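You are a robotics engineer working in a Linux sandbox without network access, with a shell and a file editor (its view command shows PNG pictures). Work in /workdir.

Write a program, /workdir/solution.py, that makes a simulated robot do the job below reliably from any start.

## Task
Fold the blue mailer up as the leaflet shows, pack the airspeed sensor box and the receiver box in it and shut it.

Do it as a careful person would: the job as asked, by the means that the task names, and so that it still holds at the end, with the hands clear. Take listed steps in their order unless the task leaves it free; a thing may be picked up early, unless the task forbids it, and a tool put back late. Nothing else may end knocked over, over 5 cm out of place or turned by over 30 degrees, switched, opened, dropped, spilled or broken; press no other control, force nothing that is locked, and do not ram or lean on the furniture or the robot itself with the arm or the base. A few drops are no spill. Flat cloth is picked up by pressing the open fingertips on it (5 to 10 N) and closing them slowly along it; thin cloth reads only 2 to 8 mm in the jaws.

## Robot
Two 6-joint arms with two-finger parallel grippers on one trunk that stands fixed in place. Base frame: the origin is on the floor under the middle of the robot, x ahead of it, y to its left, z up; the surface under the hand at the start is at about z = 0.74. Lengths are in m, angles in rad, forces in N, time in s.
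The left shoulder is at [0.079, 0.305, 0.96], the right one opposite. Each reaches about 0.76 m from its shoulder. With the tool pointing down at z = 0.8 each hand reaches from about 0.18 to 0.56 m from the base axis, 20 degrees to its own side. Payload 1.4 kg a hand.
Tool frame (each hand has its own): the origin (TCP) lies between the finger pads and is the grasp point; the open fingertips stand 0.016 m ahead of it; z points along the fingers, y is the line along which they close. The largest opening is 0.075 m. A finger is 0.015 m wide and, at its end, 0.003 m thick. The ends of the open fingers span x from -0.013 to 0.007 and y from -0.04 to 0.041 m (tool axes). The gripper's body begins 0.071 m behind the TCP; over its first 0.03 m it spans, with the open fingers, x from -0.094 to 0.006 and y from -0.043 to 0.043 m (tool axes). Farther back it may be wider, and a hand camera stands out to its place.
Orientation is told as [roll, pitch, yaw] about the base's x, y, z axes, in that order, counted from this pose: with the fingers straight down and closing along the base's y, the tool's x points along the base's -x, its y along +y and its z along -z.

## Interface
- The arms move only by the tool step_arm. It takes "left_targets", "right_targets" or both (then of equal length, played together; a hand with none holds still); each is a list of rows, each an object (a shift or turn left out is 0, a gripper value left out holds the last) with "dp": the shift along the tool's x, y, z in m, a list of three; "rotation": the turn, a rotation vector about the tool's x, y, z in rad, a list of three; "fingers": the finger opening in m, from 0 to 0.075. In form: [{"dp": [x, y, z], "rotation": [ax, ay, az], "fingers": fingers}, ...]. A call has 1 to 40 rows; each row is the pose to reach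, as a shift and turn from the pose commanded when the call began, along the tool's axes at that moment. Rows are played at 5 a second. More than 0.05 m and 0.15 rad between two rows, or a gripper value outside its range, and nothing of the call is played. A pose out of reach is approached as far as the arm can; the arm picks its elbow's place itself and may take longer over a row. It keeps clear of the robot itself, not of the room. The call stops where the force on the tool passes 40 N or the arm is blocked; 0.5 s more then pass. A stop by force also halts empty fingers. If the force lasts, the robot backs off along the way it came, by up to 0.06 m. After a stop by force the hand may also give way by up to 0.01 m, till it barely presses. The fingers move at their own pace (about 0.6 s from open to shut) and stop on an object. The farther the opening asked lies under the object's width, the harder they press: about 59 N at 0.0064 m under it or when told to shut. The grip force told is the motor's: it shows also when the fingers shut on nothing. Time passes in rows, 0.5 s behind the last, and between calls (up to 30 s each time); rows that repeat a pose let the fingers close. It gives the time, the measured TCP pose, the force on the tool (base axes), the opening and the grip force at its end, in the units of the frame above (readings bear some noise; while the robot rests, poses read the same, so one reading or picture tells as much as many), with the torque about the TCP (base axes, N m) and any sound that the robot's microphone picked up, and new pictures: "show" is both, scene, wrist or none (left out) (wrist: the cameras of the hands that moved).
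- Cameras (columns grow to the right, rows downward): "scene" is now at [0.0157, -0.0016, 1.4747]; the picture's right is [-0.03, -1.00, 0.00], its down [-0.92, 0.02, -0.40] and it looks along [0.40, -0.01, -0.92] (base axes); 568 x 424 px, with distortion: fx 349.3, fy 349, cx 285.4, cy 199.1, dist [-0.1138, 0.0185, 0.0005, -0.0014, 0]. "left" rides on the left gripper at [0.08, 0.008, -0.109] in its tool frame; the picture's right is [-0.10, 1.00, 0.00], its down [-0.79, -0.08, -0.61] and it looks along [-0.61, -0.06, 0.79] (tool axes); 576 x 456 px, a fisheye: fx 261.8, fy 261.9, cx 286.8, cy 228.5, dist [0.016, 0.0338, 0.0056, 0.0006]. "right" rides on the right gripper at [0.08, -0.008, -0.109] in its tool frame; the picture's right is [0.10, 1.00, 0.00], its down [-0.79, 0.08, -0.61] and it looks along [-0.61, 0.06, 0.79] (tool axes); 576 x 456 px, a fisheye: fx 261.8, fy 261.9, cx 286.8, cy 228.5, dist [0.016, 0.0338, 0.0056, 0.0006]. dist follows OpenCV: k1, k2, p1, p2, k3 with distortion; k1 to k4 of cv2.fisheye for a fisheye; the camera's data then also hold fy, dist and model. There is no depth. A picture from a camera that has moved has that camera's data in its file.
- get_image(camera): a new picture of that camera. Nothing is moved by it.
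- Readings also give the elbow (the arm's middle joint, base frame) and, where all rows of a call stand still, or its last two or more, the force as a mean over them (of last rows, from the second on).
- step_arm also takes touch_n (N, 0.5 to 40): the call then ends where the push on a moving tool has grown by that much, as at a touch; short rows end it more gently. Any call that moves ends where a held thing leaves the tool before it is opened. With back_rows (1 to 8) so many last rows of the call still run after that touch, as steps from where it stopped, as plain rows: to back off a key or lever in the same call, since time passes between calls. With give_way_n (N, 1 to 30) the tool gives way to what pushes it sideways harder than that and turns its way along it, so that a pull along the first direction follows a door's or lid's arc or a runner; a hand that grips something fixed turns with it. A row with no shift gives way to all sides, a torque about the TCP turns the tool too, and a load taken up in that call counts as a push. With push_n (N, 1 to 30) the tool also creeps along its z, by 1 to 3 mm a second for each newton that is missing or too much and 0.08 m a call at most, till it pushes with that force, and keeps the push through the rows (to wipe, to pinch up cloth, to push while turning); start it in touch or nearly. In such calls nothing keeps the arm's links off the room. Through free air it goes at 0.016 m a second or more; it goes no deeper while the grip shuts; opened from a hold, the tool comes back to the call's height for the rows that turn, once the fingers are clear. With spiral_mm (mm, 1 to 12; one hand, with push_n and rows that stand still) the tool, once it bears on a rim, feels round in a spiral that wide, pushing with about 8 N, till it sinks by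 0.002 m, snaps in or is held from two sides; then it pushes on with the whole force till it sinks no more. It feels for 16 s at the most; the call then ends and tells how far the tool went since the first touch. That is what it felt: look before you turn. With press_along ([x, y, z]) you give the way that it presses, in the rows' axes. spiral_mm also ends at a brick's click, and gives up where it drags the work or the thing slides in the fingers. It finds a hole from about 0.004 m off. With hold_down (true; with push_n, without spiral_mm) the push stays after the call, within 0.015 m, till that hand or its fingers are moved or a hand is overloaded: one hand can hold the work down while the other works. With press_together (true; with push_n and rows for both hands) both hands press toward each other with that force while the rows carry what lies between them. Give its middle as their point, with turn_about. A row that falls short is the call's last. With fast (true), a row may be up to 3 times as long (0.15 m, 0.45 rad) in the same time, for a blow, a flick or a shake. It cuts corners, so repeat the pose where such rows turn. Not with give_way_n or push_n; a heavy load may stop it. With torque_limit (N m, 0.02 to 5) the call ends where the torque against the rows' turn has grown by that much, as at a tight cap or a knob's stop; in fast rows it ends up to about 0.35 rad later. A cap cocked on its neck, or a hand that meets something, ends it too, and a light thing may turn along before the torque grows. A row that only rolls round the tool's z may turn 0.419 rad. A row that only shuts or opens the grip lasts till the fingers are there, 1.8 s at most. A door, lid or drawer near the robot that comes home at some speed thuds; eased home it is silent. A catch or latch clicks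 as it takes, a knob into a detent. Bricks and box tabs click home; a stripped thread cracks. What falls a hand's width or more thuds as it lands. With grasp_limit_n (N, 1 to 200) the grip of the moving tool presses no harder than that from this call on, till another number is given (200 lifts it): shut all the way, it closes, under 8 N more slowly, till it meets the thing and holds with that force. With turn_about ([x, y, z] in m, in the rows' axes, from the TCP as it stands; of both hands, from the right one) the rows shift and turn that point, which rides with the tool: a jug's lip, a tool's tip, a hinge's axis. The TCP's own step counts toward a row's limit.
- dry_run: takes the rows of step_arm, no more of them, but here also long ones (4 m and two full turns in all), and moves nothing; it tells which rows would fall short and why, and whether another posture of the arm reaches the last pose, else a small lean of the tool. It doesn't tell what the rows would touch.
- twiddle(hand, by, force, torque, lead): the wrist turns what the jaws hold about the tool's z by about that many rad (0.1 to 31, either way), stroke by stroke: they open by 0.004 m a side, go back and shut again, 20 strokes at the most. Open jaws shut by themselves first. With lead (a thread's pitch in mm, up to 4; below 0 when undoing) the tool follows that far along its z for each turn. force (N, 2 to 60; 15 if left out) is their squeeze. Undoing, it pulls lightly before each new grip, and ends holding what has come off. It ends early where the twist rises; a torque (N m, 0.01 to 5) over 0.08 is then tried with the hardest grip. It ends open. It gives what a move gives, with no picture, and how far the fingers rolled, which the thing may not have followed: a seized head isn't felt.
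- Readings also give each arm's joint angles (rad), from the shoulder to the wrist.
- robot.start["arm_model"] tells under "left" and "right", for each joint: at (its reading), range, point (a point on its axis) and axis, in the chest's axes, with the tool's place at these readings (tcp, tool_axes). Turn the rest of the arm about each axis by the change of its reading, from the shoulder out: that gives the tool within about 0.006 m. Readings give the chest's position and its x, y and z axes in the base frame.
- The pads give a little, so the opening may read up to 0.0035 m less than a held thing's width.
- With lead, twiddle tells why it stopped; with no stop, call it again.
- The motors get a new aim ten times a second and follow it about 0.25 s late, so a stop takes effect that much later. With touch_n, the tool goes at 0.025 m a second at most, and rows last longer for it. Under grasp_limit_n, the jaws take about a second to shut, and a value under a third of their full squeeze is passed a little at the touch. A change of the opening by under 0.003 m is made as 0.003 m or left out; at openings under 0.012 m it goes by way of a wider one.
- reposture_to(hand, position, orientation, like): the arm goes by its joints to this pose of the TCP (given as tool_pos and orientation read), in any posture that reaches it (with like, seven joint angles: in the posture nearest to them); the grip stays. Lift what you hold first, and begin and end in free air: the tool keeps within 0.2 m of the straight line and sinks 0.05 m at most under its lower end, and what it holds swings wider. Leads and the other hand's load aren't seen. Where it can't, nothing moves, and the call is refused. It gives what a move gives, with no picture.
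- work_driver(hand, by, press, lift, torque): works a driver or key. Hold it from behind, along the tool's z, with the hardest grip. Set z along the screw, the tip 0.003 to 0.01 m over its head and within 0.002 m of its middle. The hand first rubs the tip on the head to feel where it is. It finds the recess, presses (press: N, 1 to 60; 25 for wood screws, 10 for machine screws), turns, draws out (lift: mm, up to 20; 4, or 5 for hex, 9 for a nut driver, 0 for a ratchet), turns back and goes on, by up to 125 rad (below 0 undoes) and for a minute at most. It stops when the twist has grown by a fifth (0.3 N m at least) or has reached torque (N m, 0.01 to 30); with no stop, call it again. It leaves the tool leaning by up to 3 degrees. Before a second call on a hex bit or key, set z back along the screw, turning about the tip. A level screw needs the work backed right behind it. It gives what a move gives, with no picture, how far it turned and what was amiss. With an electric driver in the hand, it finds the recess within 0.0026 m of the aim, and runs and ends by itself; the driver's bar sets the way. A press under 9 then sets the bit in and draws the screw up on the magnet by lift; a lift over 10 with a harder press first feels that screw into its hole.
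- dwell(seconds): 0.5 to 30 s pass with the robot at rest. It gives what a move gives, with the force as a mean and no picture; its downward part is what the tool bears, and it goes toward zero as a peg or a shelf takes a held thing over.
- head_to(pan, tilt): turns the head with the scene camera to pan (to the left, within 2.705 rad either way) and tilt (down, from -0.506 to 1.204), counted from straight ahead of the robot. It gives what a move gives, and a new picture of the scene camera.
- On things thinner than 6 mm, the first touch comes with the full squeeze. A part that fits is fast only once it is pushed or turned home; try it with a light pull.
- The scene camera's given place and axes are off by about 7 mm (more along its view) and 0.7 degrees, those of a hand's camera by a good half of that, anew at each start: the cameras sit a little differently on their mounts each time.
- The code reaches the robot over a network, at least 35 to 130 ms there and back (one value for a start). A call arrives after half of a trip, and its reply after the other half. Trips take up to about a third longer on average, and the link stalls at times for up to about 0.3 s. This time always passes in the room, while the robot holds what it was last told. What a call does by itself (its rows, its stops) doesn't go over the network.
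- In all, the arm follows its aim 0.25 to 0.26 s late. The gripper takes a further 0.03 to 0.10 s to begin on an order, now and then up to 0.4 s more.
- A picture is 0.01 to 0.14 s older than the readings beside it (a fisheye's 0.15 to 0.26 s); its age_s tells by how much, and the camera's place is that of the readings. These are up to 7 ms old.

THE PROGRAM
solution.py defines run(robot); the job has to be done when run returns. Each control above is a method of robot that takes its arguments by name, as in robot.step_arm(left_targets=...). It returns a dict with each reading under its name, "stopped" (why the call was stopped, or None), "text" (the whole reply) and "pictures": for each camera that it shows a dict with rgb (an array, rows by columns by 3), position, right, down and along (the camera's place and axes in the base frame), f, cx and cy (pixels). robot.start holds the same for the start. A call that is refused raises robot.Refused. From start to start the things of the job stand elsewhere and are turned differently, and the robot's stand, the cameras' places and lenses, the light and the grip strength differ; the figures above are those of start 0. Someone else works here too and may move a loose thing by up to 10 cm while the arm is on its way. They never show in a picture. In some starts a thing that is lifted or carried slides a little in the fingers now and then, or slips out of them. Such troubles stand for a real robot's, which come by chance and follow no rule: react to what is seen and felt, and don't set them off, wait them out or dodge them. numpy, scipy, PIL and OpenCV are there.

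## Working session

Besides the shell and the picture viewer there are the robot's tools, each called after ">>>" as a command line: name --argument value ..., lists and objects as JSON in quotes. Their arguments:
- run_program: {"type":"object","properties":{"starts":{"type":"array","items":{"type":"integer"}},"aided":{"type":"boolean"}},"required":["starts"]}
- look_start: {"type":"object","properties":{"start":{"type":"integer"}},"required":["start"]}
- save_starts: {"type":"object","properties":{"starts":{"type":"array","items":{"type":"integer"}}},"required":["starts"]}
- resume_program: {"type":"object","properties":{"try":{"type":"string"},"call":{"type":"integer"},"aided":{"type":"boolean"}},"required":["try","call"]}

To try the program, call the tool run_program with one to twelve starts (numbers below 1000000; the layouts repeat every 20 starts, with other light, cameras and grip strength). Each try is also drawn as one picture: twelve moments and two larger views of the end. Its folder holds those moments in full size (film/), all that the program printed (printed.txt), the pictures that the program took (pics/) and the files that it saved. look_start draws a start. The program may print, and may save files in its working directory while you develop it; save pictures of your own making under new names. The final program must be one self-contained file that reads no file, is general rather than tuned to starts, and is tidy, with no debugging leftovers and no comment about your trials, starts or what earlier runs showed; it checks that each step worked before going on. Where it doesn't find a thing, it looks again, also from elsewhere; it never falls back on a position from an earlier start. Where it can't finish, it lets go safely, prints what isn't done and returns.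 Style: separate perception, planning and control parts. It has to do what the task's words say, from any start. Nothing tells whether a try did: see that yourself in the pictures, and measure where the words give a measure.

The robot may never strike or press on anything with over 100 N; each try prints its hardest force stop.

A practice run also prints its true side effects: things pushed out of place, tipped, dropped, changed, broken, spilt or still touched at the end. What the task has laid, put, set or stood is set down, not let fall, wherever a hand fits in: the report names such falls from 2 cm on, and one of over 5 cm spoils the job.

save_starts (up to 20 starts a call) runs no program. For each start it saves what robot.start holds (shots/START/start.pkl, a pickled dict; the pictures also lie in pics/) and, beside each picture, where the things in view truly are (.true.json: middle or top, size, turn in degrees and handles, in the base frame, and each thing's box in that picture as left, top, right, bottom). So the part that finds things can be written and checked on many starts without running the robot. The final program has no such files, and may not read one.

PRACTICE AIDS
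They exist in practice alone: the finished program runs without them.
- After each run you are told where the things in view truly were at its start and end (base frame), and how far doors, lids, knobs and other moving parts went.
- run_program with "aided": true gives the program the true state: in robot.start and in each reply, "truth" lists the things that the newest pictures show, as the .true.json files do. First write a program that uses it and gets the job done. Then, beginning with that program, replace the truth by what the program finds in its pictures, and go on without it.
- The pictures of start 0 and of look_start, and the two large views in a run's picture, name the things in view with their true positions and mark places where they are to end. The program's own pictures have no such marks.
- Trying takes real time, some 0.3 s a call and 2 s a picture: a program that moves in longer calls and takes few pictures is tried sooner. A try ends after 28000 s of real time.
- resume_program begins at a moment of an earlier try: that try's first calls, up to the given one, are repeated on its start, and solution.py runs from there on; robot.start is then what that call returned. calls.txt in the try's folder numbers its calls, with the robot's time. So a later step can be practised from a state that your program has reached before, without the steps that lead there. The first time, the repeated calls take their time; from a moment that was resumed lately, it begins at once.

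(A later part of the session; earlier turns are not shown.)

```bash
cd /workdir; sed -n 360,700p src/p6_job.py; cat dev/tail.py
```

```text
        """Bends the front wall's crease by raising the floor while that wall is held on the table."""
        grip = self.grip
        self.hold("right", HOLD_FRONT_WALL)
        self.move("left", *(tilting(grip, *angles) for angles in (
            (0, 68, 15), (15, 62, 14), (30, 55, 12), (45, 45, 11), (60, 35, 10), (78, 22, 8))), holding=True)
        self.move("left", *(tilting(grip, *angles) for angles in ((60, 35, 10), (45, 45, 11), (34, 50, 12))), holding=True)
        self.let_go(70)
        self.move("left", tilting(grip, 17, 58, 14), tilting(grip, 0, 64, 15).shifted(4, 0, -3), holding=True)
        self.expect("left", front=(34, 0, 50), back=(58, 45, 80), lid=(6, -5, 20))

    def fold_back_wall(self):
        self.raise_back_wall()
        if self.mailer["front"] < 20:
            self.tilt_floor()
        self.withdraw("right")
        self.glance("right", most=45)
        grip = self.grip
        self.hold("right", HOLD_SIDE_FLAP)
        path = ((70, 14, 0), (82, 12, 2), (95, 7, 5), (108, 2, 5), (120, -3, 5), (132, -5, 5))
        ways = [self.mailer.pose[:3, :3] @ turn(-back * Y) @ Z for back, _, _ in path]
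        self.arms.track("left", self.placed("left", [carrying_wing(grip, back, wing, 1, down) for back, wing, down in path]),
                        3, [np.outer(way, way) for way in ways], holding=True)
        self.move("left", carrying_wing(grip, 143, -5, 1, 10), holding=True)
        self.arms.wait(30)
        last = carrying_wing(grip, 88, -3, 0)
        self.move("left", carrying_wing(grip, 122, -5, 0.5), carrying_wing(grip, 104, -5, 0.2), last, holding=True)
        self.move("left", last.opened(50), rest=3)
        self.grip = None
        self.move("left", last.opened(50).backed(45), aim(20, 200, 130, 0, 40, 0, 50), rest=0)
        self.expect("left", back=(84, 30, 95), lid=(0, -10, 45), wing=(2, -10, 25), front=(self.mailer["front"], 0, 90))

    def fold_front_wall(self, hand="right"):
        self.hold(OTHER[hand], HOLD_FLOOR_BACK)
        self.glance(hand, most=12)
        front = self.mailer["front"]
        start = at_front_edge(front, 18, gap=12)
        self.move(hand, aim(-110, 100, 100, 90, -10, 15), start.shifted(0, 0, 40), start)
        self.arms.track(hand, self.placed(hand, [
            at_front_edge(front, 18), *(at_front_edge(angle, depth) for angle, depth in ((50, 15), (68, 12)) if angle > front + 5),
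            on_front_wall(80, pitch=40), *map(on_front_wall, (92, 104, 116, 128, 138)), on_front_wall(142, 2.5)]), 4)
        self.arms.wait(30)
        self.move(hand, on_front_wall(120, 0.4), on_front_wall(95, 0.2), on_front_wall(70, 0))
        self.lift(hand, 60)
        self.expect(hand, front=(84, 0, 95), back=(self.mailer["back"], 55, 95))

    # The sides

    def fold_ears(self, hand):
        self.hold(OTHER[hand], HOLD_FLOOR)
        self.glance(hand, most=12)
        self.move(hand, BESIDE_EARS, rest=0)
        for wall in self.open_ears(hand):
            fold, leave = folding_ear(wall, self.mailer[wall])
            self.move(hand, *fold[:3], rest=2)
            self.move(hand, *fold[3:6], stride=12, rest=0)
            self.move(hand, *fold[6:], stride=12)
            self.arms.wait(25)
            self.move(hand, *leave, stride=20)
            self.expect(hand, **{wall: (75, 50, 95), wall + "_ear": (96, -10, 120)})
            self.strained.add(wall)
        self.move(hand, BESIDE_EARS, rest=0)

    def straighten_walls(self, hand):
        self.hold(OTHER[hand], HOLD_FLOOR)
        self.glance(hand, most=12)
        self.move(hand, BESIDE_EARS, rest=0)
        for wall in self.leaning_walls():
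            self.move(hand, *straightening(wall), stride=20)
            self.expect(hand, **{wall: (84, 50, 95)})
            self.strained.discard(wall)
        self.move(hand, BESIDE_EARS, rest=0)

    def fold_side(self, hand):
        """Raises a side's outer wall, rolls its inner wall over the ears and presses its tabs home."""
        self.hold(OTHER[hand], HOLD_FLOOR)
        self.glance(hand, most=12)
        for _ in range(3):
            if self.mailer[hand + " outer"] < 15 and self.bend(hand) < 8:
                self.pry(hand, PRY_SIDE)
                self.expect(hand, inner=(15, -3, 45), top=(2, 0, 6))
                self.glance(hand)
        self.arms.play({self.holder: [self.arms[self.holder].aim.pushing(0, 0, -13)]}, rest=0)
        stands = self.mailer[hand + " outer"] > 84
        if not stands:
            self.roll_side(hand)
        if self.latch_side(hand) or stands:
            self.latched.append(hand)
            self.mailer = self.mailer.folded(named(hand, top=80, inner=99, back_ear=90, front_ear=90))
            self.expect(hand, outer=(90, 40, 95))
        else:
            self.expect(hand, outer=(48, -3, 95), top=(50, 0, 85), inner=(64, -3, 110))
        if len(self.latched) < 2:
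            self.expect(hand, front=(88, 60, 95), back=(88, 60, 95))
        else:
            self.mailer = self.mailer.folded(dict(front=89.5, back=89.5))

    def roll_side(self, hand):
        outer, bend = self.mailer[hand + " outer"], self.bend(hand)
        if outer < 15:
            self.move(hand, scooping_side(240, 45), scooping_side(238, 8))
            self.move(hand, scooping_side(234, 1, 2), scooping_side(214, 1, 2), scooping_side(207, 10), under_side(20, 6, 18), stride=12)
            self.move(hand, *raising_side(20), stride=20)
        elif bend < 70:
            start = under_side(outer, 8, bend - 8)
            self.move(hand, start.shifted(0, 45, 30), start.shifted(0, 30, -5), start, *raising_side(outer), stride=20)
        else:
            start = round_side(outer, 18, bend - 18, 38)
            wide = start.shifted(0, 0, 10).opened(min(start.opening + 22, 75))
            self.move(hand, wide.backed(70), wide, start, round_side((outer + 87) / 2, 18, bend - 18, 38), stride=20)
        for step in rolling_side(bend - 15):
            self.move(hand, step, stride=20, rest=0)
        self.move(hand, astride_side(30, 26, 83, 3), astride_side(17, 28, 82, 3), stride=10, rest=2)

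    def latch_side(self, hand):
        """Squeezes a rolled side and pushes it down; tells whether its tabs clicked."""
        arm, clicks = self.arms[hand], self.arms.clicks
        self.arms.play({self.holder: [self.arms[self.holder].aim.shifted(0, 0, 7)]})
        if arm.aim.point[2] > 63:
            self.move(hand, astride_side(95, 40, 84), astride_side(17, 40, 84), stride=20)
        for pinch in (30, 200, 200):
            self.move(hand, astride_side(17, 0, 88), rest=9, grasp_limit_n=pinch)
            if arm.opening < 10.5:
                break
            self.move(hand, astride_side(14, 24, 84, 2), rest=3)
        for pinch in (5, 8, 5):
            self.move(hand, astride_side(17, 14), astride_side(36, 14), stride=8, rest=2, grasp_limit_n=200)
            self.move(hand, astride_side(36, 0), rest=6)
            self.move(hand, astride_side(36, 0), rest=3, grasp_limit_n=pinch)
            for down in range(2 * pinch - 2, 2 * pinch + 14, 3):
                self.move(hand, astride_side(36, 0, down=down), rest=2)
                if self.arms.clicks > clicks or arm.miss[2] < -18:
                    break
            self.move(hand, astride_side(36 + arm.miss[2], 0), rest=1)
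            if self.arms.clicks > clicks:
                break
        if self.arms.clicks == clicks:
            self.move(self.holder, *HOLD_FLOOR.landing()[-2:])
        self.move(hand, astride_side(arm.aim.point[2], 30), rest=3, grasp_limit_n=200)
        self.move(hand, astride_side(95, 30))
        return self.arms.clicks > clicks

    # Packing and shutting

    def fold_wing(self, hand):
        self.hold(OTHER[hand], HOLD_FLOOR_FRONT)
        self.glance(hand, most=12)
        near, rub, fold, leave = folding_wing(self.mailer[hand + " wing"])
        self.move(hand, *near)
        self.arms.track(hand, self.placed(hand, rub), 4, np.outer(X, X))
        self.move(hand, *fold)
        self.arms.wait(15)
        self.move(hand, *leave, rest=0)
        self.expect(hand, wing=(98, -5, 125), lid=(-2, -20, 20))

    def pack(self, item):
        if item.place is None:
            raise Trouble(f"the {item} is not to be seen")
        passage, (entry, over, jaws) = beside_mailer(item.place[0] - self.mailer.place[0]), packing()
        side = hand = self.pick(item)
        for other in self.items:
            if other.packed:
                side = HANDS[int(apply(inv(self.mailer.pose), [*other.place[:2], 0])[1] > 0)]
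        self.carry(hand, item, self.placed(hand, [passage, entry]))
        self.glance(hand, most=60)
        self.carry(hand, item, self.placed(side, over))
        self.set_down(hand, item, *self.placed(side, [jaws]), 7)
        self.sight_packed(item, self.views([hand]))
        self.arms.play({hand: [self.arms[hand].aim.shifted(-70, 0, 15)]}, rest=0)

    def fold_tuck(self):
        hand, tuck = self.lid_hand(), self.mailer["tuck"]
        jaws = on_tuck(tuck, self.mailer["lid"], 40)
        self.move(hand, aim(0, 170, 260, 90, 0, 45, 40), jaws.backed(60), jaws)
        self.move(hand, jaws.opened(0), rest=4)
        self.move(hand, *(on_tuck(angle, lid, down=4) for angle, lid in ((20, 2), (45, 5), (65, 8), (82, 9)) if angle > tuck))
        self.arms.wait(10)
        self.move(hand, on_tuck(50, 4, down=1))
        self.move(hand, on_tuck(50, 4, 40), rest=3)
        self.move(hand, on_tuck(50, 4, 40).backed(70), rest=0)
        self.expect(hand, tuck=(40, -5, 80), lid=(0, -15, 20))

    def shut_lid(self):
        hand, lid = self.lid_hand(), self.mailer["lid"]
        self.hold(OTHER[hand], HOLD_FRONT_EDGE)
        near, bend = bending_tuck(lid, self.mailer["tuck"])
        self.move(hand, *near)
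        self.move(hand, *bend, stride=12, rest=1)
        self.holder, leave = None, [HOLD_FRONT_EDGE.shifted(0, 0, 4), HOLD_FRONT_EDGE.shifted(-30, 60, 25)]
        self.arms.play({hand: self.placed(hand, shutting(lid)), OTHER[hand]: self.placed(OTHER[hand], leave)}, rest=3)
        self.leave_lid(hand)

    def press_lid(self):
        hand = self.lid_hand()
        self.hover(hand, on_lid(self.mailer["lid"], 10, 60, gap=70))
        self.move(hand, on_lid(self.mailer["lid"], 10, 60, gap=8))
        self.move(hand, *PRESS_LID, PRESS_LID[-1].pushing(0, 0, -10), stride=8, rest=3)
        self.leave_lid(hand)

    def leave_lid(self, hand):
        if norm(self.arms[hand].miss) > 25:
            raise Trouble("the lid does not go down")
        self.move(hand, on_lid(90, 10, 60), on_lid(90, 10, 60, gap=60), rest=0)
        self.expect(hand, lid=(91, -8, 95), tuck=(88, 20, 110))

    def lid_hand(self):
        return HANDS[int(self.mailer.place[1] < 0)]

    # How things stand

    def right_place(self):
        """Where the next step needs the mailer."""
        if self.mailer["back"] >= 62:
            return self.work_place
        return self.flat_place if self.is_flat() else self.flat_place + [35, 0, 0]

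    def is_in_place(self):
        return (abs(self.mailer.place - self.right_place()) < ((9, 15, 4) if self.is_flat() else (14, 25, 7))).all()

    def better_spot(self, item):
        """Where to set a box that is in the way of the next steps; None if it is not, or if there is no room."""
        needed = wanted = work_zone(self.work_place)
        if self.is_flat():
            needed = wanted = wanted | flat_zone(self.flat_place)
            if not self.is_in_place():
                needed = drag_zone(self.mailer.place, self.flat_place)
        if item.place is None or len(self.latched) == 2 or not (TABLE.cover([item.corners(item.place, margin=-5)]) & needed).any():
            return None
        others = [other.corners(other.place) for other in self.items if other is not item and other.place is not None]
        clear = self.clear & ~TABLE.cover([*others, *self.mailer.faces()], 4)
        spot = choose_spot(self.arms, item, clear, needed | wanted)
        return choose_spot(self.arms, item, clear, needed) if spot is None else spot

    def open_ears(self, hand):
        flat_side = self.mailer[hand + " outer"] < 15
        return [wall for wall in ("back", "front") if flat_side and self.mailer[f"{hand} {wall} ear"] < 80]

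    def leaning_walls(self):
        return [wall for wall in ("back", "front") if wall in self.strained or self.mailer[wall] < 80]

    def bend(self, hand):
        """How far a side's inner wall is turned against its outer wall."""
        return self.mailer[hand + " top"] + self.mailer[hand + " inner"]

    def open_steps(self):
        """The steps that are still needed, in their order, each with its arguments."""
        if self.mailer is None:
            yield self.survey,
            return
        mailer = self.mailer
        self.latched = [hand for hand in self.latched if mailer[hand + " outer"] > 80]
        for item in self.items:
            if self.tries[self.title(self.set_aside, item)] < MOST_TRIES and self.better_spot(item) is not None:
                yield self.set_aside, item
        if not self.is_in_place() and mailer["lid"] < 60:
            yield self.drag_mailer if mailer["front"] < 62 else self.shift_mailer,
        if self.is_flat() and mailer["left wing"] < 7:
            yield self.pry_wing,
        if mailer["back"] < 62 or mailer["front"] < 20:
            yield self.fold_back_wall,
        if mailer["front"] < 62:
            yield self.fold_front_wall,
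        for hand in HANDS[::-1]:
            if self.open_ears(hand):
                yield self.fold_ears, hand
        flat_sides = [hand for hand in HANDS if mailer[hand + " outer"] < 15]
        if self.leaning_walls() and flat_sides and self.tries[self.title(self.straighten_walls, flat_sides[0])] < 2:
            yield self.straighten_walls, flat_sides[0]
        for hand in HANDS:
            if hand not in self.latched:
                yield self.fold_side, hand
        for hand in HANDS:
            if mailer[hand + " wing"] < 87 and not any(item.packed for item in self.items):
                yield self.fold_wing, hand
        for item in self.items:
            if not item.packed:
                yield self.pack, item
        if mailer["tuck"] < 30 and mailer["lid"] < 62:
            yield self.fold_tuck,
        if mailer["lid"] < 84:
            yield self.shut_lid if mailer["lid"] < 62 else self.press_lid,

    @staticmethod
    def title(step, *arguments):
        return " ".join([step.__name__.replace("_", " "), *(f"({each})" for each in arguments)])

    def attempt(self, step, *arguments):
        """Does a step, gets clear if it goes wrong, and looks at what came of it."""
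        title = self.title(step, *arguments)
        self.tries[title] += 1
        if self.tries[title] > (2 * MOST_TRIES if step in (self.drag_mailer, self.shift_mailer) else MOST_TRIES):
            raise Trouble(f"{title} does not succeed")
        try:
            step(*arguments)
        except Trouble as trouble:
            print(f"{title}: {trouble}")
            for hand in HANDS:
                if hand != self.holder:
                    self.back_off(hand)
            self.doubt_all()
        if self.mailer is not None:
            self.take_stock()

    def give_up(self, reason):
        for hand in HANDS:
            self.back_off(hand)
        print(f"Gave up: {reason}. Not done:", ", ".join(self.title(*step) for step in self.open_steps()))

    def doubt_all(self):
        """Any crease that is not locked may have moved."""
        if len(self.latched) < 2:
            self.doubts.update(front=(-3, 95), back=(-3, 95))
        self.doubts.update(lid=(-20, 95), tuck=(-5, 110))
        for hand in HANDS:
            self.doubts.update(named(hand, wing=(-8, 120)))
            if hand not in self.latched and self.mailer and self.mailer["front"] > 60:
                self.doubts.update(named(hand, back_ear=(-10, 120), front_ear=(-10, 120),
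                                         outer=(-3, 95), top=(0, 85), inner=(-3, 110)))


def run(robot):
    job = Job(robot)
    try:
        while step := next(job.open_steps(), None):
            job.attempt(*step)
    except Exception as trouble:
        job.give_up(trouble)

# ---------------- dev tail ----------------
import pickle,time,traceback,glob,os
np.set_printoptions(precision=1,suppress=True,linewidth=200)
NAMES={'front wall':'front','back wall':'back','lid':'lid','tuck flap':'tuck'}
for w_ in HANDS:
    for k_,v_ in (('outer wall','outer'),('wall top','top'),('inner wall','inner'),('back ear','back ear'),('front ear','front ear'),('lid wing','wing')): NAMES[w_+' '+k_]=w_+' '+v_
def ab(n): return {'front':'F','back':'B','lid':'L','tuck':'T'}.get(n) or n[0]+{'outer':'O','top':'P','inner':'I','back ear':'BE','front ear':'FE','wing':'W'}[n.split(' ',1)[1]]
def true_mailer(T):
    m=T.get('blue mailer'); P={NAMES[k[12:]]:t for k,t in T.items() if k[12:] in NAMES and k.startswith('blue mailer') and 'now' in t}; a={k:t['now'] for k,t in P.items()}
    if not m: return None,a
    A=[(0,0)];B=[m['centre'][:2]]
    for n,p in {'front':(-56.4,0),'back':(56.4,0),'left outer':(0,93.2),'right outer':(0,-93.2)}.items():
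        if n in P and 'pivot' in P[n]: A.append(p); B.append(P[n]['pivot'][:2])
    A=np.array(A,float);B=1000*np.array(B); yaw=(m['yaw']+180)%180-90
    if len(A)>2:
        u=A-A.mean(0); b=B-B.mean(0); yaw=np.clip(np.degrees(np.arctan2((u[:,0]*b[:,1]-u[:,1]*b[:,0]).sum(),(u*b).sum())),yaw-.5,yaw+.5)
    place=np.r_[B.mean(0)-turn(yaw*Z)[:2,:2]@A.mean(0),yaw]
    for n,s,kids in (('back',1,('lid','left back ear','right back ear')),('front',-1,('left front ear','right front ear'))):
        v=[apply(inv(flat_frame(*place)),1000*np.array(P[k]['pivot'])-740*Z) for k in kids if k in P and 'pivot' in P[k]]
        if n not in a and v and not m['tilt']: a[n]=float(np.degrees(np.arctan2(v[0][2]-1.3,s*v[0][0]-56.4)).round())
    return place,a
class Spy:
    def __init__(s,robot): s.robot=robot; s.start=robot.start; s.Refused=robot.Refused; s.n=0; s.truth={}; s.trace=[]; s.time=0
    def __getattr__(s,name):
        def f(**kw):
            s.n+=1; r=getattr(s.robot,name)(**kw); s.truth.update({t['name']:t for t in r.get('truth',[])}); s.time=r.get('time',s.time)
            odd=[l[:110] for l in r['text'].split('\n') if 'reach' in l or 'heard' in l and 'click, click' not in l or 'stop' in l.lower()]
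            if odd: print('  !!',s.n,odd)
            s.last=r; return r
        return f
def fmt(a,keys=None): return ' '.join(f'{ab(k)}={v:.0f}' for k,v in a.items() if (k in keys if keys is not None else abs(v)>=1))
DEV=dict(G=np.eye(4),looks=[],states={},step='',known={},trace=[])
def shot(v): return dict(hand=v.arm.hand,pic={**v.picture,'rgb':cv2.imencode('.png',v.picture['rgb'])[1]},arms={a.hand:(a.reading,a.joints,a.opening) for a,_,_ in v.stance})
_views=Bench.views
def views(s,hands=HANDS):
    spy=s.arms.robot; spy.truth={}; V=_views(s,hands)
    for v in V: v.shot=shot(v); v.truth=dict(spy.truth)
    DEV['looks'].append(dict(step=DEV['step'],n=spy.n,shots=[v.shot for v in V],truth=dict(spy.truth),prior=s.mailer and (s.mailer.place,dict(s.mailer.angles)),doubts=dict(s.doubts),items=[i.place for i in s.items],tool={h:s.arms[h].tool for h in HANDS},known=dict(DEV['known'])))
    return V
Bench.views=views
def gauged(place):
    M=DEV['G']@flat_frame(*place); return vec(M[0,3],M[1,3],turn_vector(M[:3,:3])[2])
_look=Bench.look
def look(s,V):
    doubts=dict(s.doubts); before=s.mailer.place; d=_look(s,V); spy=s.arms.robot; T={k:t for v in V for k,t in v.truth.items()}; place,ang=true_mailer(T); DEV['known'].update(ang)
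    DEV['looks'][-1].update(result=(s.mailer.place,dict(s.mailer.angles)),shots=[v.shot for v in V],truth=T); note=''
    if place is not None:
        e=s.mailer.place-gauged(place); bad={k:v for k,v in ang.items() if abs(s.mailer[k]-v)>6 and k[-3:] not in ('top','ner')}
        if norm(e*[1,1,2])>6: note+=f' PLACE-ERR{e}'
        if bad: note+=' TRUE '+fmt(bad,bad)+' EST '+fmt(s.mailer.angles,bad)
    DEV['line']=f"({s.mailer.place[0]:.0f} {s.mailer.place[1]:.0f} {s.mailer.place[2]:.0f}) "+fmt({**s.mailer.angles,**ang},doubts)
    if (note and (len(V)>1 or doubts or 'PLACE' in note)) or VERBOSE: print(f'  look {spy.n}',note)
    return d
Bench.look=look
_play=Arms.play
def play(s,paths,**k):
    _play(s,paths,**k); spy=s.robot; place,ang=true_mailer({t['name']:t for t in spy.last.get('truth',[])}); DEV['known'].update(ang)
    DEV['trace'].append(dict(step=DEV['step'],n=spy.n,time=spy.time,place=None if place is None else gauged(place),ang=ang,tilt=spy.truth.get('blue mailer',{}).get('tilt'),
        hands={h:(s[h].aim.point,s[h].miss,s[h].aim.force,s[h].opening,spy.last.get(h+'_finger_force'),s[h].aim.force-np.linalg.solve(s[h].softness,s[h].miss),s[h].tool) for h in paths},items={n:spy.truth[n] for n in ('airspeed sensor box','receiver box') if n in spy.truth}))
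Arms.play=play
def run(robot):
    spy=Spy(robot); first=0
    if RESUME:
        name=RESUME[0] if isinstance(RESUME[0],str) else [n for n in RESUME if n[0].split('start')[1]==os.getcwd().split('start')[1]][0]
        name,n=RESUME if isinstance(name,str) else name
        old=pickle.load(open(f'/workdir/runs/{name}/dev.pkl','rb')); spy.start=old['start']; job=Job(spy); spy.n=n
        DEV.update(G=old['G'],states={k:v for k,v in old['states'].items() if k<=spy.n}); first,state=DEV['states'][spy.n]; thaw(job,state)
    else: job=Job(spy)
    DEV['start']={k:v for k,v in spy.start.items() if k!='pictures'}
    try:
        for i in range(first,first+LAST):
            DEV['states'][spy.n]=(i,freeze(job)); step=HOOK(job,i-first) or next(job.open_steps(),None)
            if not step: print('DONE',spy.n,f't{spy.time:.0f}'); break
            DEV['step']=step[0].__name__+''.join(' '+getattr(a,'colour',str(a)) for a in step[1:]); n0=spy.n; DEV['line']=''
            try: job.attempt(*step)
            finally: print(f'{DEV["step"]} @{n0}',DEV['line'])
            if step[0].__name__=='survey' and job.mailer:
                place,_=true_mailer(spy.truth)
                if place is not None: DEV['G']=job.mailer.pose@inv(flat_frame(*place))
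        DEV['states'][spy.n]=(i+1,freeze(job))
    except Exception as e: print('FAILED',spy.n,repr(e),'' if isinstance(e,Trouble) else traceback.format_exc()[-900:])
    finally:
        DEV['cal']={h:(job.arms[h].errors,job.arms[h].mount,job.arms[h].sag) for h in HANDS}; DEV['clear']=job.clear; pickle.dump(DEV,open('dev.pkl','wb'))
def plain(o):
    if isinstance(o,(Aim,Row,Mailer,Item)): return ('@',type(o).__name__,{k:plain(v) for k,v in vars(o).items() if k!='frames'})
    if isinstance(o,Counter): return copy(o)
    if isinstance(o,list): return [plain(v) for v in o]
    if isinstance(o,dict): return {k:plain(v) for k,v in o.items()}
    return copy(o)
def rich(o):
    if isinstance(o,tuple) and len(o)==3 and isinstance(o[0],str) and o[0]=='@': return globals()[o[1]](**{k:rich(v) for k,v in o[2].items()})
    if isinstance(o,(Counter,set)): return copy(o)
    if isinstance(o,list): return [rich(v) for v in o]
    if isinstance(o,dict): return {k:rich(v) for k,v in o.items()}
    return o
def freeze(job): return plain({k:v for k,v in vars(job).items() if k!='arms'}),{h:plain({k:v for k,v in vars(job.arms[h]).items() if 'chain' not in k}) for h in HANDS},job.arms.clicks
def thaw(job,state):
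    vars(job).update(rich(state[0])); job.arms.clicks=state[2]
    for h in HANDS: vars(job.arms[h]).update(rich(state[1][h])); job.arms[h].calibrate(job.arms[h].errors)
```

```bash
cd /workdir; cat src/p3_vision.py
```

```text
# ----------------------------------------------------------------------------------------
# Perception
# ----------------------------------------------------------------------------------------

JOINT_PLAY = vec(0.1, 0.12, 0.15, 0.3, 0.3, 0.3)      # scatter of the true joints from view to view
ERROR_SPREAD = vec(0.7, 0.7, 0.7, 3.5, 3.5, 3.5, 3, 3, 3, 0.4, 0.4, 0.4)
MOUNT_SPREAD = vec(3, 3, 3, 0.4, 0.4, 0.4)
TIP_MARK = vec(5.5, 1.5, 12.5)                         # the corner of a fingertip that the camera sees


class View:
    """One picture of a hand camera, with the arms as they stood."""

    def __init__(self, arms, hand, picture):
        self.arm, self.picture = arms[hand], picture
        self.joints, self.opening, self.play = self.arm.joints, self.arm.opening, np.zeros(6)
        axes = nearest_turn(np.transpose([picture["right"], picture["down"], picture["along"]]))
        self.on_tool = inv(self.arm.reading) @ frame(axes, 1000 * np.array(picture["position"]) - TABLE_HEIGHT * Z)
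        self.stance = [(arm, arm.joints, arm.opening) for arm in arms.arm.values()]
        red, green, blue = np.moveaxis(cv2.GaussianBlur(picture["rgb"].astype(np.float32), (0, 0), 0.7), 2, 0)
        self.contrast = blue - red
        self.blueness = (blue - red) / (blue + red + 10)
        self.yellowness = (green - blue) / (green + blue + 10)
        self.redness = (red - green) / (red + green + 10)
        self.brightness = (red + green + blue) / 3
        self.locate()
        self.mask_robot()

    def locate(self):
        """Places the camera by the arm's calibration."""
        arm = self.arm
        tool, points, axes = arm.chain.forward(self.joints + self.play)
        tips = TIP_MARK * [1, 0, 1]
        self.camera = tool @ hinge_frame(tips, arm.errors[9:], 1) @ self.on_tool @ frame(turn(arm.mount[3:]), arm.mount[:3])
        self.camera[2, 3] += arm.sag
        self.eye = self.camera[:3, 3]
        self.joint_twists = np.array([twist(point, axis) for point, axis in zip(points, axes)])
        zeroed, points, axes = arm.chain.forward(ZEROED_JOINTS)
        drifts = [slide(np.radians(np.cross(axis, zeroed[:3, 3] - point))) for point, axis in zip(points, axes)]
        self.error_twists = np.vstack([self.joint_twists - drifts, [slide(axis) for axis in (X, Y, Z)],
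                                       [twist(apply(tool, tips), axis) for axis in tool[:3, :3].T]])

    def project(self, points):
        x, y, z = np.moveaxis((points - self.eye) @ self.camera[:3, :3], -1, 0)
        radius = np.hypot(x, y) + 1e-9
        angle = np.minimum(np.arctan2(radius, z), 1.7)
        lens = self.picture
        scale = angle * np.polyval([*lens["dist"][3::-1], 1], angle ** 2) / radius
        return np.stack([lens["f"] * x * scale + lens["cx"], lens["fy"] * y * scale + lens["cy"]], -1)

    def mask_robot(self):
        """Marks the pixels that show neither the robot nor the lens's dark rim."""
        usable = np.zeros(self.brightness.shape, np.uint8)
        cv2.circle(usable, (int(self.picture["cx"]), int(self.picture["cy"])), 295, 1, -1)
        for arm, joints, opening in self.stance:
            tool = arm.chain.forward(joints)[0]
            if tool[2, 3] > 100 and norm(tool[:3, 3] - self.eye) > 400:    # behind all that is looked at
                continue
            parts = hand_parts(opening) + ([] if arm is self.arm else [block(55, 105, -25, 25, -145, -95)])
            for part in parts:
                cloud = np.vstack([part] + [(part + np.roll(part, k, 0)) / 2 for k in range(1, 5)])
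                cloud = apply(tool, cloud)
                cloud = cloud[(cloud - self.eye) @ self.camera[:3, 2] > 0]
                if len(cloud) > 2:
                    cv2.fillConvexPoly(usable, cv2.convexHull(np.int32(self.project(cloud))), 0)
        self.usable = cv2.erode(usable, np.ones((7, 7), np.uint8), borderValue=0).astype(np.float32)
        self.evidence = {}

    def share(self, colour):
        """For each pixel, from 0 to 1, whether it has that colour."""
        def ramp(values, low, high):
            return np.clip((values - low) / (high - low), 0, 1)

        if colour == "blue":
            return ramp(self.blueness, 0.1, 0.2)
        yellow = ramp(self.yellowness - 2.2 * self.redness, 0.0, 0.06) * ramp(self.yellowness, 0.14, 0.2)
        if colour == "yellow":
            return yellow
        if colour == "brown":
            return ramp(-self.blueness, 0.14, 0.22) * (1 - yellow)
        table = np.median(np.r_[self.blueness[self.blueness < -0.2], -0.3])
        return ramp(-np.abs(self.blueness - table - 0.28), -0.085, -0.055) * ramp(self.brightness, 35, 60)

    def agreement(self, colour, polygons):
        """Pixels of that colour under the polygons, less the others there."""
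        if colour not in self.evidence:
            self.evidence[colour] = cv2.resize((2 * self.share(colour) - 1) * self.usable, None, fx=0.5, fy=0.5,
                                               interpolation=cv2.INTER_AREA)
        cover = np.zeros(self.evidence[colour].shape, np.uint8)
        for polygon in polygons:
            cv2.fillPoly(cover, [np.int32(8 * polygon - 4)], 1, shift=4)
        return float((cover * self.evidence[colour]).sum())

    def sample(self, image, pixels):
        return map_coordinates(image, [pixels[..., 1], pixels[..., 0]], order=1)

    def expected_edges(self, mailer):
        """The points of the panels' edges that should show, their ways across and along the edge, their
        panels, and whether more blue lies beyond them, so that only the shade changes."""
        middle, outward, normal = mailer.edges()
        inside = self.sample(self.usable, self.project(middle)) > 0.99
        middle, outward, normal, owners, cut = (each[inside] for each in (middle, outward, normal, BLANK.owners, BLANK.cut))
        distance = norm(self.eye - middle, axis=1)
        sight, pixel = (self.eye - middle) / distance[:, None], distance / self.picture["f"]
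        facing = (normal * sight).sum(1)
        face = normal * np.sign(facing)[:, None]
        along = np.cross(face, outward)
        across = np.cross(along, sight)
        across /= norm(across, axis=1, keepdims=True) + 1e-9
        points = middle + CARD / 2 * np.where(cut[:, None], face, across)
        frames = np.array(list(mailer.frames.values()))
        before, _ = BLANK.first_met(frames, self.eye, points - 2 * pixel[:, None] * across)
        beyond, neighbour = BLANK.first_met(frames, self.eye, points + 3 * pixel[:, None] * across)
        free = (before > 1 - (3 + 3 / np.abs(facing).clip(0.2)) / distance) & (np.abs(facing) > 0.12)
        free &= beyond > 1 - np.where(cut, 4, 12) / distance
        shaded = np.isfinite(beyond) & ~(cut & (CARD * (outward * sight).sum(1) > 0.8 * pixel))
        stands_out = (np.abs((frames[neighbour, :3, 2] * normal).sum(1)) < 0.87) & (beyond > 1 + 2 / distance)
        keep = free & (~shaded | stands_out)
        points = np.where((shaded & ~cut)[:, None], middle, points)
        return [each[keep] for each in (points, across, along, owners, shaded)]

    def find_edges(self, mailer, reach):
        """For each expected edge point: how many pixels beyond it the nearest real edge lies (NaN for none),
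        how it moves with a twist of its panel, that panel, and whether it is a mere change of shade."""
        points, across, along, owners, shaded = self.expected_edges(mailer)
        pixels = self.project(points)
        slope = np.stack([self.project(points + 0.1 * axis) - pixels for axis in (X, Y, Z)], -1) / 0.1
        tangent = np.einsum("nij,nj->ni", slope, along)
        tangent /= norm(tangent, axis=1, keepdims=True) + 1e-9
        normal = tangent[:, ::-1] * [1, -1]
        normal *= np.sign(np.einsum("ni,nij,nj->n", normal, slope, across))[:, None]
        steps = np.arange(-reach - 3.0, reach + 3.5)
        lines = pixels[:, None] + steps[:, None] * normal[:, None]
        contrast = np.mean([self.sample(self.contrast, lines + way * tangent[:, None]) for way in (-1.5, 0, 1.5)], 0)
        blue, usable = self.sample(self.blueness, lines), self.sample(self.usable, lines)
        fall = contrast[:, :-2] - contrast[:, 2:]
        fall = np.where(shaded[:, None], np.abs(fall), fall)
        before, here, after = fall[:, 1:-3], fall[:, 2:-2], fall[:, 3:-1]
        inner, outer = blue[:, 1:-5], np.minimum(blue[:, 4:-2], blue[:, 5:-1])
        stronger = np.maximum(contrast[:, 1:-5], contrast[:, 5:-1])
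        clear = np.where(shaded[:, None], here > 0.13 * stronger + 1.5, outer < 0.55 * inner)
        found = (here >= before) & (here > after) & (inner > 0.15) & clear & (usable[:, 6:] > 0.99)
        where = np.where(found, steps[3:-3] + 0.5 * (after - before) / np.maximum(2 * here - before - after, 1e-6), np.inf)
        offsets = where[np.arange(len(where)), np.abs(where).argmin(1)] if len(where) else np.zeros(0)
        gradient = np.einsum("ni,nij->nj", normal, slope)
        return np.where(np.isfinite(offsets), offsets, np.nan), np.hstack([np.cross(points, gradient), gradient]), owners, shaded


def climb(score, values, steps, rounds=4):
    """Pattern search for the highest score, halving the steps from round to round."""
    values, best = np.array(values, float), score(values)
    for scale in 0.5 ** np.arange(rounds):
        for _ in range(12):
            before = best
            for step in np.diag(steps) * scale:
                for trial in (values + step, values - step):
                    if (result := score(trial)) > best:
                        values, best = trial, result
                        break
            if best == before:
                break
    return values, best


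def largest_patch(mask):
    count, labels, stats, _ = cv2.connectedComponentsWithStats(mask.astype(np.uint8))
    if count < 2:
        raise Trouble("nothing is to be seen where it is looked for")
    return labels == 1 + stats[1:, cv2.CC_STAT_AREA].argmax()


def mailer_agreement(views, mailer):
    faces = mailer.faces()
    points, splits = np.vstack(faces), np.cumsum([len(face) for face in faces])[:-1]
    return sum(view.agreement("blue", np.split(view.project(points), splits)) for view in views)


def fit_edges(views, mailer, spreads, reaches, calibrate=False, lift=0.01):
    """Fits the mailer's place, the creases named in `spreads` and, if asked, the arms' calibration.

    Returns the mailer and the share of its expected edges that was seen.
    """
    creases, first = list(spreads), mailer
    arms = list(dict.fromkeys(view.arm for view in views)) if calibrate else []
    spread = np.concatenate([[50, 50, 20, 1.5 * lift, lift, lift], list(spreads.values())] + [ERROR_SPREAD for _ in arms]
                            + [JOINT_PLAY for _ in views])
    arm_start = 6 + len(creases)
    view_start = arm_start + 12 * len(arms)
    values = np.concatenate([np.zeros(arm_start)] + [arm.errors for arm in arms]
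                            + [view.play for view in views])
    for reach in reaches:
        frames = mailer.frames
        middle, axes = mailer.pose[:3, 3], mailer.pose[:3, :3].T
        place_twists = np.array([slide(X), slide(Y), twist(middle, Z), slide(Z), twist(middle, axes[0]), twist(middle, axes[1])])
        rows, offsets, trust = [], [], []
        for number, view in enumerate(views):
            found, wrench, owners, shaded = view.find_edges(mailer, reach)
            jacobian = np.zeros((len(found), len(values)))
            jacobian[:, :6] = wrench @ place_twists.T
            for column, name in enumerate(creases, 6):
                hinge = twist(apply(frames[name], PANELS[name].pivot), frames[name][:3, :3] @ PANELS[name].axis)
                jacobian[:, column] = wrench @ hinge * np.isin(owners, [PANEL_NUMBER[n] for n in carried_by(name)])
            if calibrate:
                column = arm_start + 12 * arms.index(view.arm)
                jacobian[:, column:column + 12] = -wrench @ view.error_twists.T
            jacobian[:, view_start + 6 * number:][:, :6] = -wrench @ view.joint_twists.T
            rows.append(jacobian)
            offsets.append(found)
            trust.append(np.where(shaded, 0.3, 1))
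        offsets = np.concatenate(offsets)
        seen = ~np.isnan(offsets)
        jacobian, offsets, trust = np.vstack(rows)[seen], offsets[seen], np.concatenate(trust)[seen]
        scale, step = max(reach / 4, 0.7), np.zeros(len(values))
        for _ in range(5):
            weight = trust / (1 + ((offsets - jacobian @ step) / scale) ** 2) / (3 * scale) ** 2
            information = (jacobian.T * weight) @ jacobian + np.diag(spread ** -2.0)
            step = np.linalg.solve(information, (jacobian.T * weight) @ offsets - values / spread ** 2)
        values += step
        mailer = Mailer(first.place + values[:3], {**first.angles, **{
            name: first[name] + change for name, change in zip(creases, values[6:])}}, first.lift + values[3:6])
        for arm, part in zip(arms, values[arm_start:view_start].reshape(-1, 12)):
            arm.calibrate(part)
        for view, play in zip(views, values[view_start:].reshape(-1, 6)):
            view.play = play.copy()
            view.locate()
    return mailer, (np.abs(offsets - jacobian @ step) < 1.5).sum() / max(len(seen), 1)


def fit_mount(views):
    """Finds how one camera sits on its hand, from its open fingertips before changing backgrounds."""
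    view, arm = views[0], views[0].arm
    image = np.median([each.brightness + np.abs(each.contrast) for each in views], 0)
    marks = apply(arm.chain.forward(view.joints)[0],
                  [(TIP_MARK + view.opening / 2 * Y) * [1, sign, 1] for sign in (1, -1)])
    seen = []
    for corner in np.int32(view.project(marks)) - 30:
        patch = cv2.resize(image[corner[1]:, corner[0]:][:60, :60], None, fx=4, fy=4)
        dark = patch < (np.percentile(patch, 3) + np.median(patch[:160])) / 2
        seen.append(corner + (np.argwhere(largest_patch(dark))[:480, ::-1].mean(0) - 1.5) / 4)

    def misfit(mount):
        arm.mount = mount
        view.locate()
        return np.r_[(view.project(marks) - seen).ravel() / 0.4, mount / MOUNT_SPREAD]

    result = least_squares(misfit, np.zeros(6))
    arm.mount = result.x if result.cost < 20 else np.zeros(6)
    for each in views:
        each.locate()
    return result.cost < 20


class TableMap:
    """A grid over the table in reach, onto which views are laid."""
    STEP = 4.0
    CORNER = vec(100, -480)

    def __init__(self):
        self.cells = np.dstack(np.meshgrid(np.arange(100, 760, self.STEP), np.arange(-480, 480, self.STEP), indexing="ij"))

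    def votes(self, views, colours, height, mailer=None):
        """For each cell, the share of the views that show one of the colours at that height over it.

        A view has no vote where the robot or the mailer is in the way.
        """
        points = np.dstack([self.cells, np.full(self.cells.shape[:2], height)])
        total, count = 0, 0.02
        for view in views:
            pixels = view.project(points)
            weight = view.sample(view.usable, pixels) * ((view.eye[2] - height) / norm(view.eye - points, axis=2)) ** 2
            if mailer:
                along, _ = BLANK.first_met(np.array(list(mailer.frames.values())), view.eye, points.reshape(-1, 3))
                weight *= along.reshape(weight.shape) > 1
            total += weight * view.sample(np.minimum(sum(view.share(colour) for colour in colours), 1), pixels)
            count += weight
        return total / count

    def around(self, place, radius):
        return norm(self.cells - place[:2], axis=2) < radius

    def cover(self, outlines, margin=0):
        """The cells under the convex hulls of some point sets, and up to a margin around them."""
        mask = np.zeros(self.cells.shape[:2], np.uint8)
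        for outline in outlines:
            corners = (np.asarray(outline)[:, :2] - self.CORNER) / self.STEP
            cv2.fillConvexPoly(mask, cv2.convexHull(np.int32(16 * corners[:, ::-1])), 1, shift=4)
        return self.STEP * cv2.distanceTransform(1 - mask, cv2.DIST_L2, 5) <= margin


TABLE = TableMap()


def find_blank(views):
    """Finds the flat blank and, from its edges in all the views, calibrates both arms."""
    middle = TABLE.cells[largest_patch(TABLE.votes(views, ["blue"], CARD) > 0.6)].mean(0)
    guesses = [vec(*(middle - 55 * np.array(cos_sin(yaw))), yaw) for yaw in range(-180, 180, 15)]
    guess = max(guesses, key=lambda place: mailer_agreement(views[:6], Mailer(place)))
    place, _ = climb(lambda place: mailer_agreement(views, Mailer(place)), guess, [16, 16, 6], rounds=2)
    mailer, _ = fit_edges(views, Mailer(place), {}, (40, 30, 20, 14, 10, 6), calibrate=True)
    for view in views:
        view.mask_robot()
    return fit_edges(views, mailer, {}, (8, 5, 3, 3), calibrate=True)


def likeness(views, mailer):
    """How well the views bear the mailer out, by its edges and its colour."""
    edges = 0
    for view in views:
        offsets, _, _, shaded = view.find_edges(mailer, 3)
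        edges += (np.nan_to_num(1 - (offsets / 4) ** 2) - np.where(shaded, 0.3, 0.45)).sum()
    return edges + mailer_agreement(views, mailer) / 25


def follow_mailer(views, mailer, ranges, lift):
    """Finds the mailer again near its last place, with the named creases anywhere in their ranges."""
    spreads = {name: min((high - low) / 3, 15) for name, (low, high) in ranges.items()}
    for _ in range(3):
        angles = mailer.angles
        place, _ = climb(lambda place: mailer_agreement(views, Mailer(place, angles)), mailer.place, [24, 24, 8])
        fits = [fit_edges(views, Mailer(start, angles), spreads, (10, 6, 4), lift=lift)[0] for start in (mailer.place, place)]
        mailer = fitted = max(fits, key=lambda each: likeness(views, each))
        for name in sorted(ranges, key=PANEL_NUMBER.get):
            others = [mailer.folded({name: angle}) for angle in np.arange(*ranges[name], 4.0) if abs(angle - mailer[name]) > 5]
            mailer = max([mailer] + others, key=lambda each: likeness(views, each) + 3 * len(views) * (each is mailer))
        if mailer is fitted:
            break
    return fit_edges(views, mailer, spreads, (4, 3), lift=lift)


def search_mailer(views, mailer, ranges, lift):
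    """The same for a mailer that may be far from its last place."""
    shapes = [mailer] + [mailer.folded({name: angle}) for name in ("back", "lid") if name in ranges
                         for angle in np.linspace(*ranges[name], 4)]
    guesses = [Mailer(mailer.place + (x, y, yaw), shape.angles) for shape in shapes
               for x in range(-120, 121, 40) for y in range(-120, 121, 40) for yaw in (-45, -20, 0, 20, 45)]
    guesses.sort(key=lambda guess: -mailer_agreement(views, guess))
    return max((follow_mailer(views, guess, ranges, lift) for guess in guesses[:3]), key=lambda fit: likeness(views, fit[0]))


def has_left(views, item):
    """Whether bare table shows where a box was."""
    grid = np.dstack(np.meshgrid(*[np.linspace(-0.4, 0.4, 9) * size for size in item.size[:2]], item.size[2])).reshape(-1, 3)
    points, box, table = apply(flat_frame(*item.place), grid), 0, 0
    for view in views:
        pixels = view.project(points)
        box += view.sample(view.share(item.colour) * view.usable, pixels).sum()
        table += view.sample(view.share("brown") * view.usable, pixels).sum()
    return table > 10 + 0.15 * box


def find_item(views, item, area=True, mailer=None):
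    """The place of a box on the table whose middle is in an area."""
    votes = TABLE.votes(views, [item.colour], item.size[2], mailer).astype(np.float32)
    grid = np.dstack(np.meshgrid(*[TABLE.STEP * np.arange(-16, 17)] * 2, indexing="ij"))
    matches = []
    for yaw in range(0, 180, 10):
        local = grid @ turn(yaw * Z)[:2, :2]
        beyond = np.dstack([local, -local]) - np.tile(item.size[:2], 2) / 2
        outside = beyond.max(2)
        bands = [(beyond.argmax(2) == side) & (outside > 6) & (outside < 20) for side in range(4)]
        top, *sides = (cv2.filter2D(votes, -1, np.float32(area / area.sum())) for area in [outside < 0] + bands)
        match = (top - (np.mean(sides, 0) + np.max(sides, 0)) / 2) * area
        matches.append((match.max(), *TABLE.cells.reshape(-1, 2)[match.argmax()], yaw))
    quality, *guess = max(matches)
    if quality < 0.5:
        raise Trouble(f"the {item.name} is not to be seen")

    def agreement(place):
        corners = item.corners(place)
        return sum(view.agreement(item.colour, [cv2.convexHull(np.float32(view.project(corners)))]) for view in views)

    return climb(agreement, guess, [4, 4, 6])[0]


def find_packed(views, item, mailer):
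    """The place of what shows of a box in the mailer, or None."""
    inside = TABLE.cover([apply(mailer.pose, block(5 - WALL_X, WALL_X - 5, 12 - SIDE_Y, SIDE_Y - 12, 0, 0))])
    seen = inside & (TABLE.votes(views, [item.colour], CARD + item.size[2], mailer) > 0.5)
    if mailer["front"] < 60 or seen.sum() * TABLE.STEP ** 2 < 0.35 * item.size[0] * item.size[1]:
        return None
    return np.r_[TABLE.cells[seen].mean(0), mailer.place[2]]


def find_clear_table(views, mailer, items):
    """The cells of the table that bear nothing, or just the mailer or a box."""
    bare = TABLE.votes(views, ["brown", "blue"], 0) > 0.5
    bare |= TABLE.cover(mailer.faces(), 6) | TABLE.cover([item.corners(item.place) for item in items], 22)
    return largest_patch(cv2.morphologyEx(bare.astype(np.uint8), cv2.MORPH_OPEN, np.ones((9, 9), np.uint8)))
```

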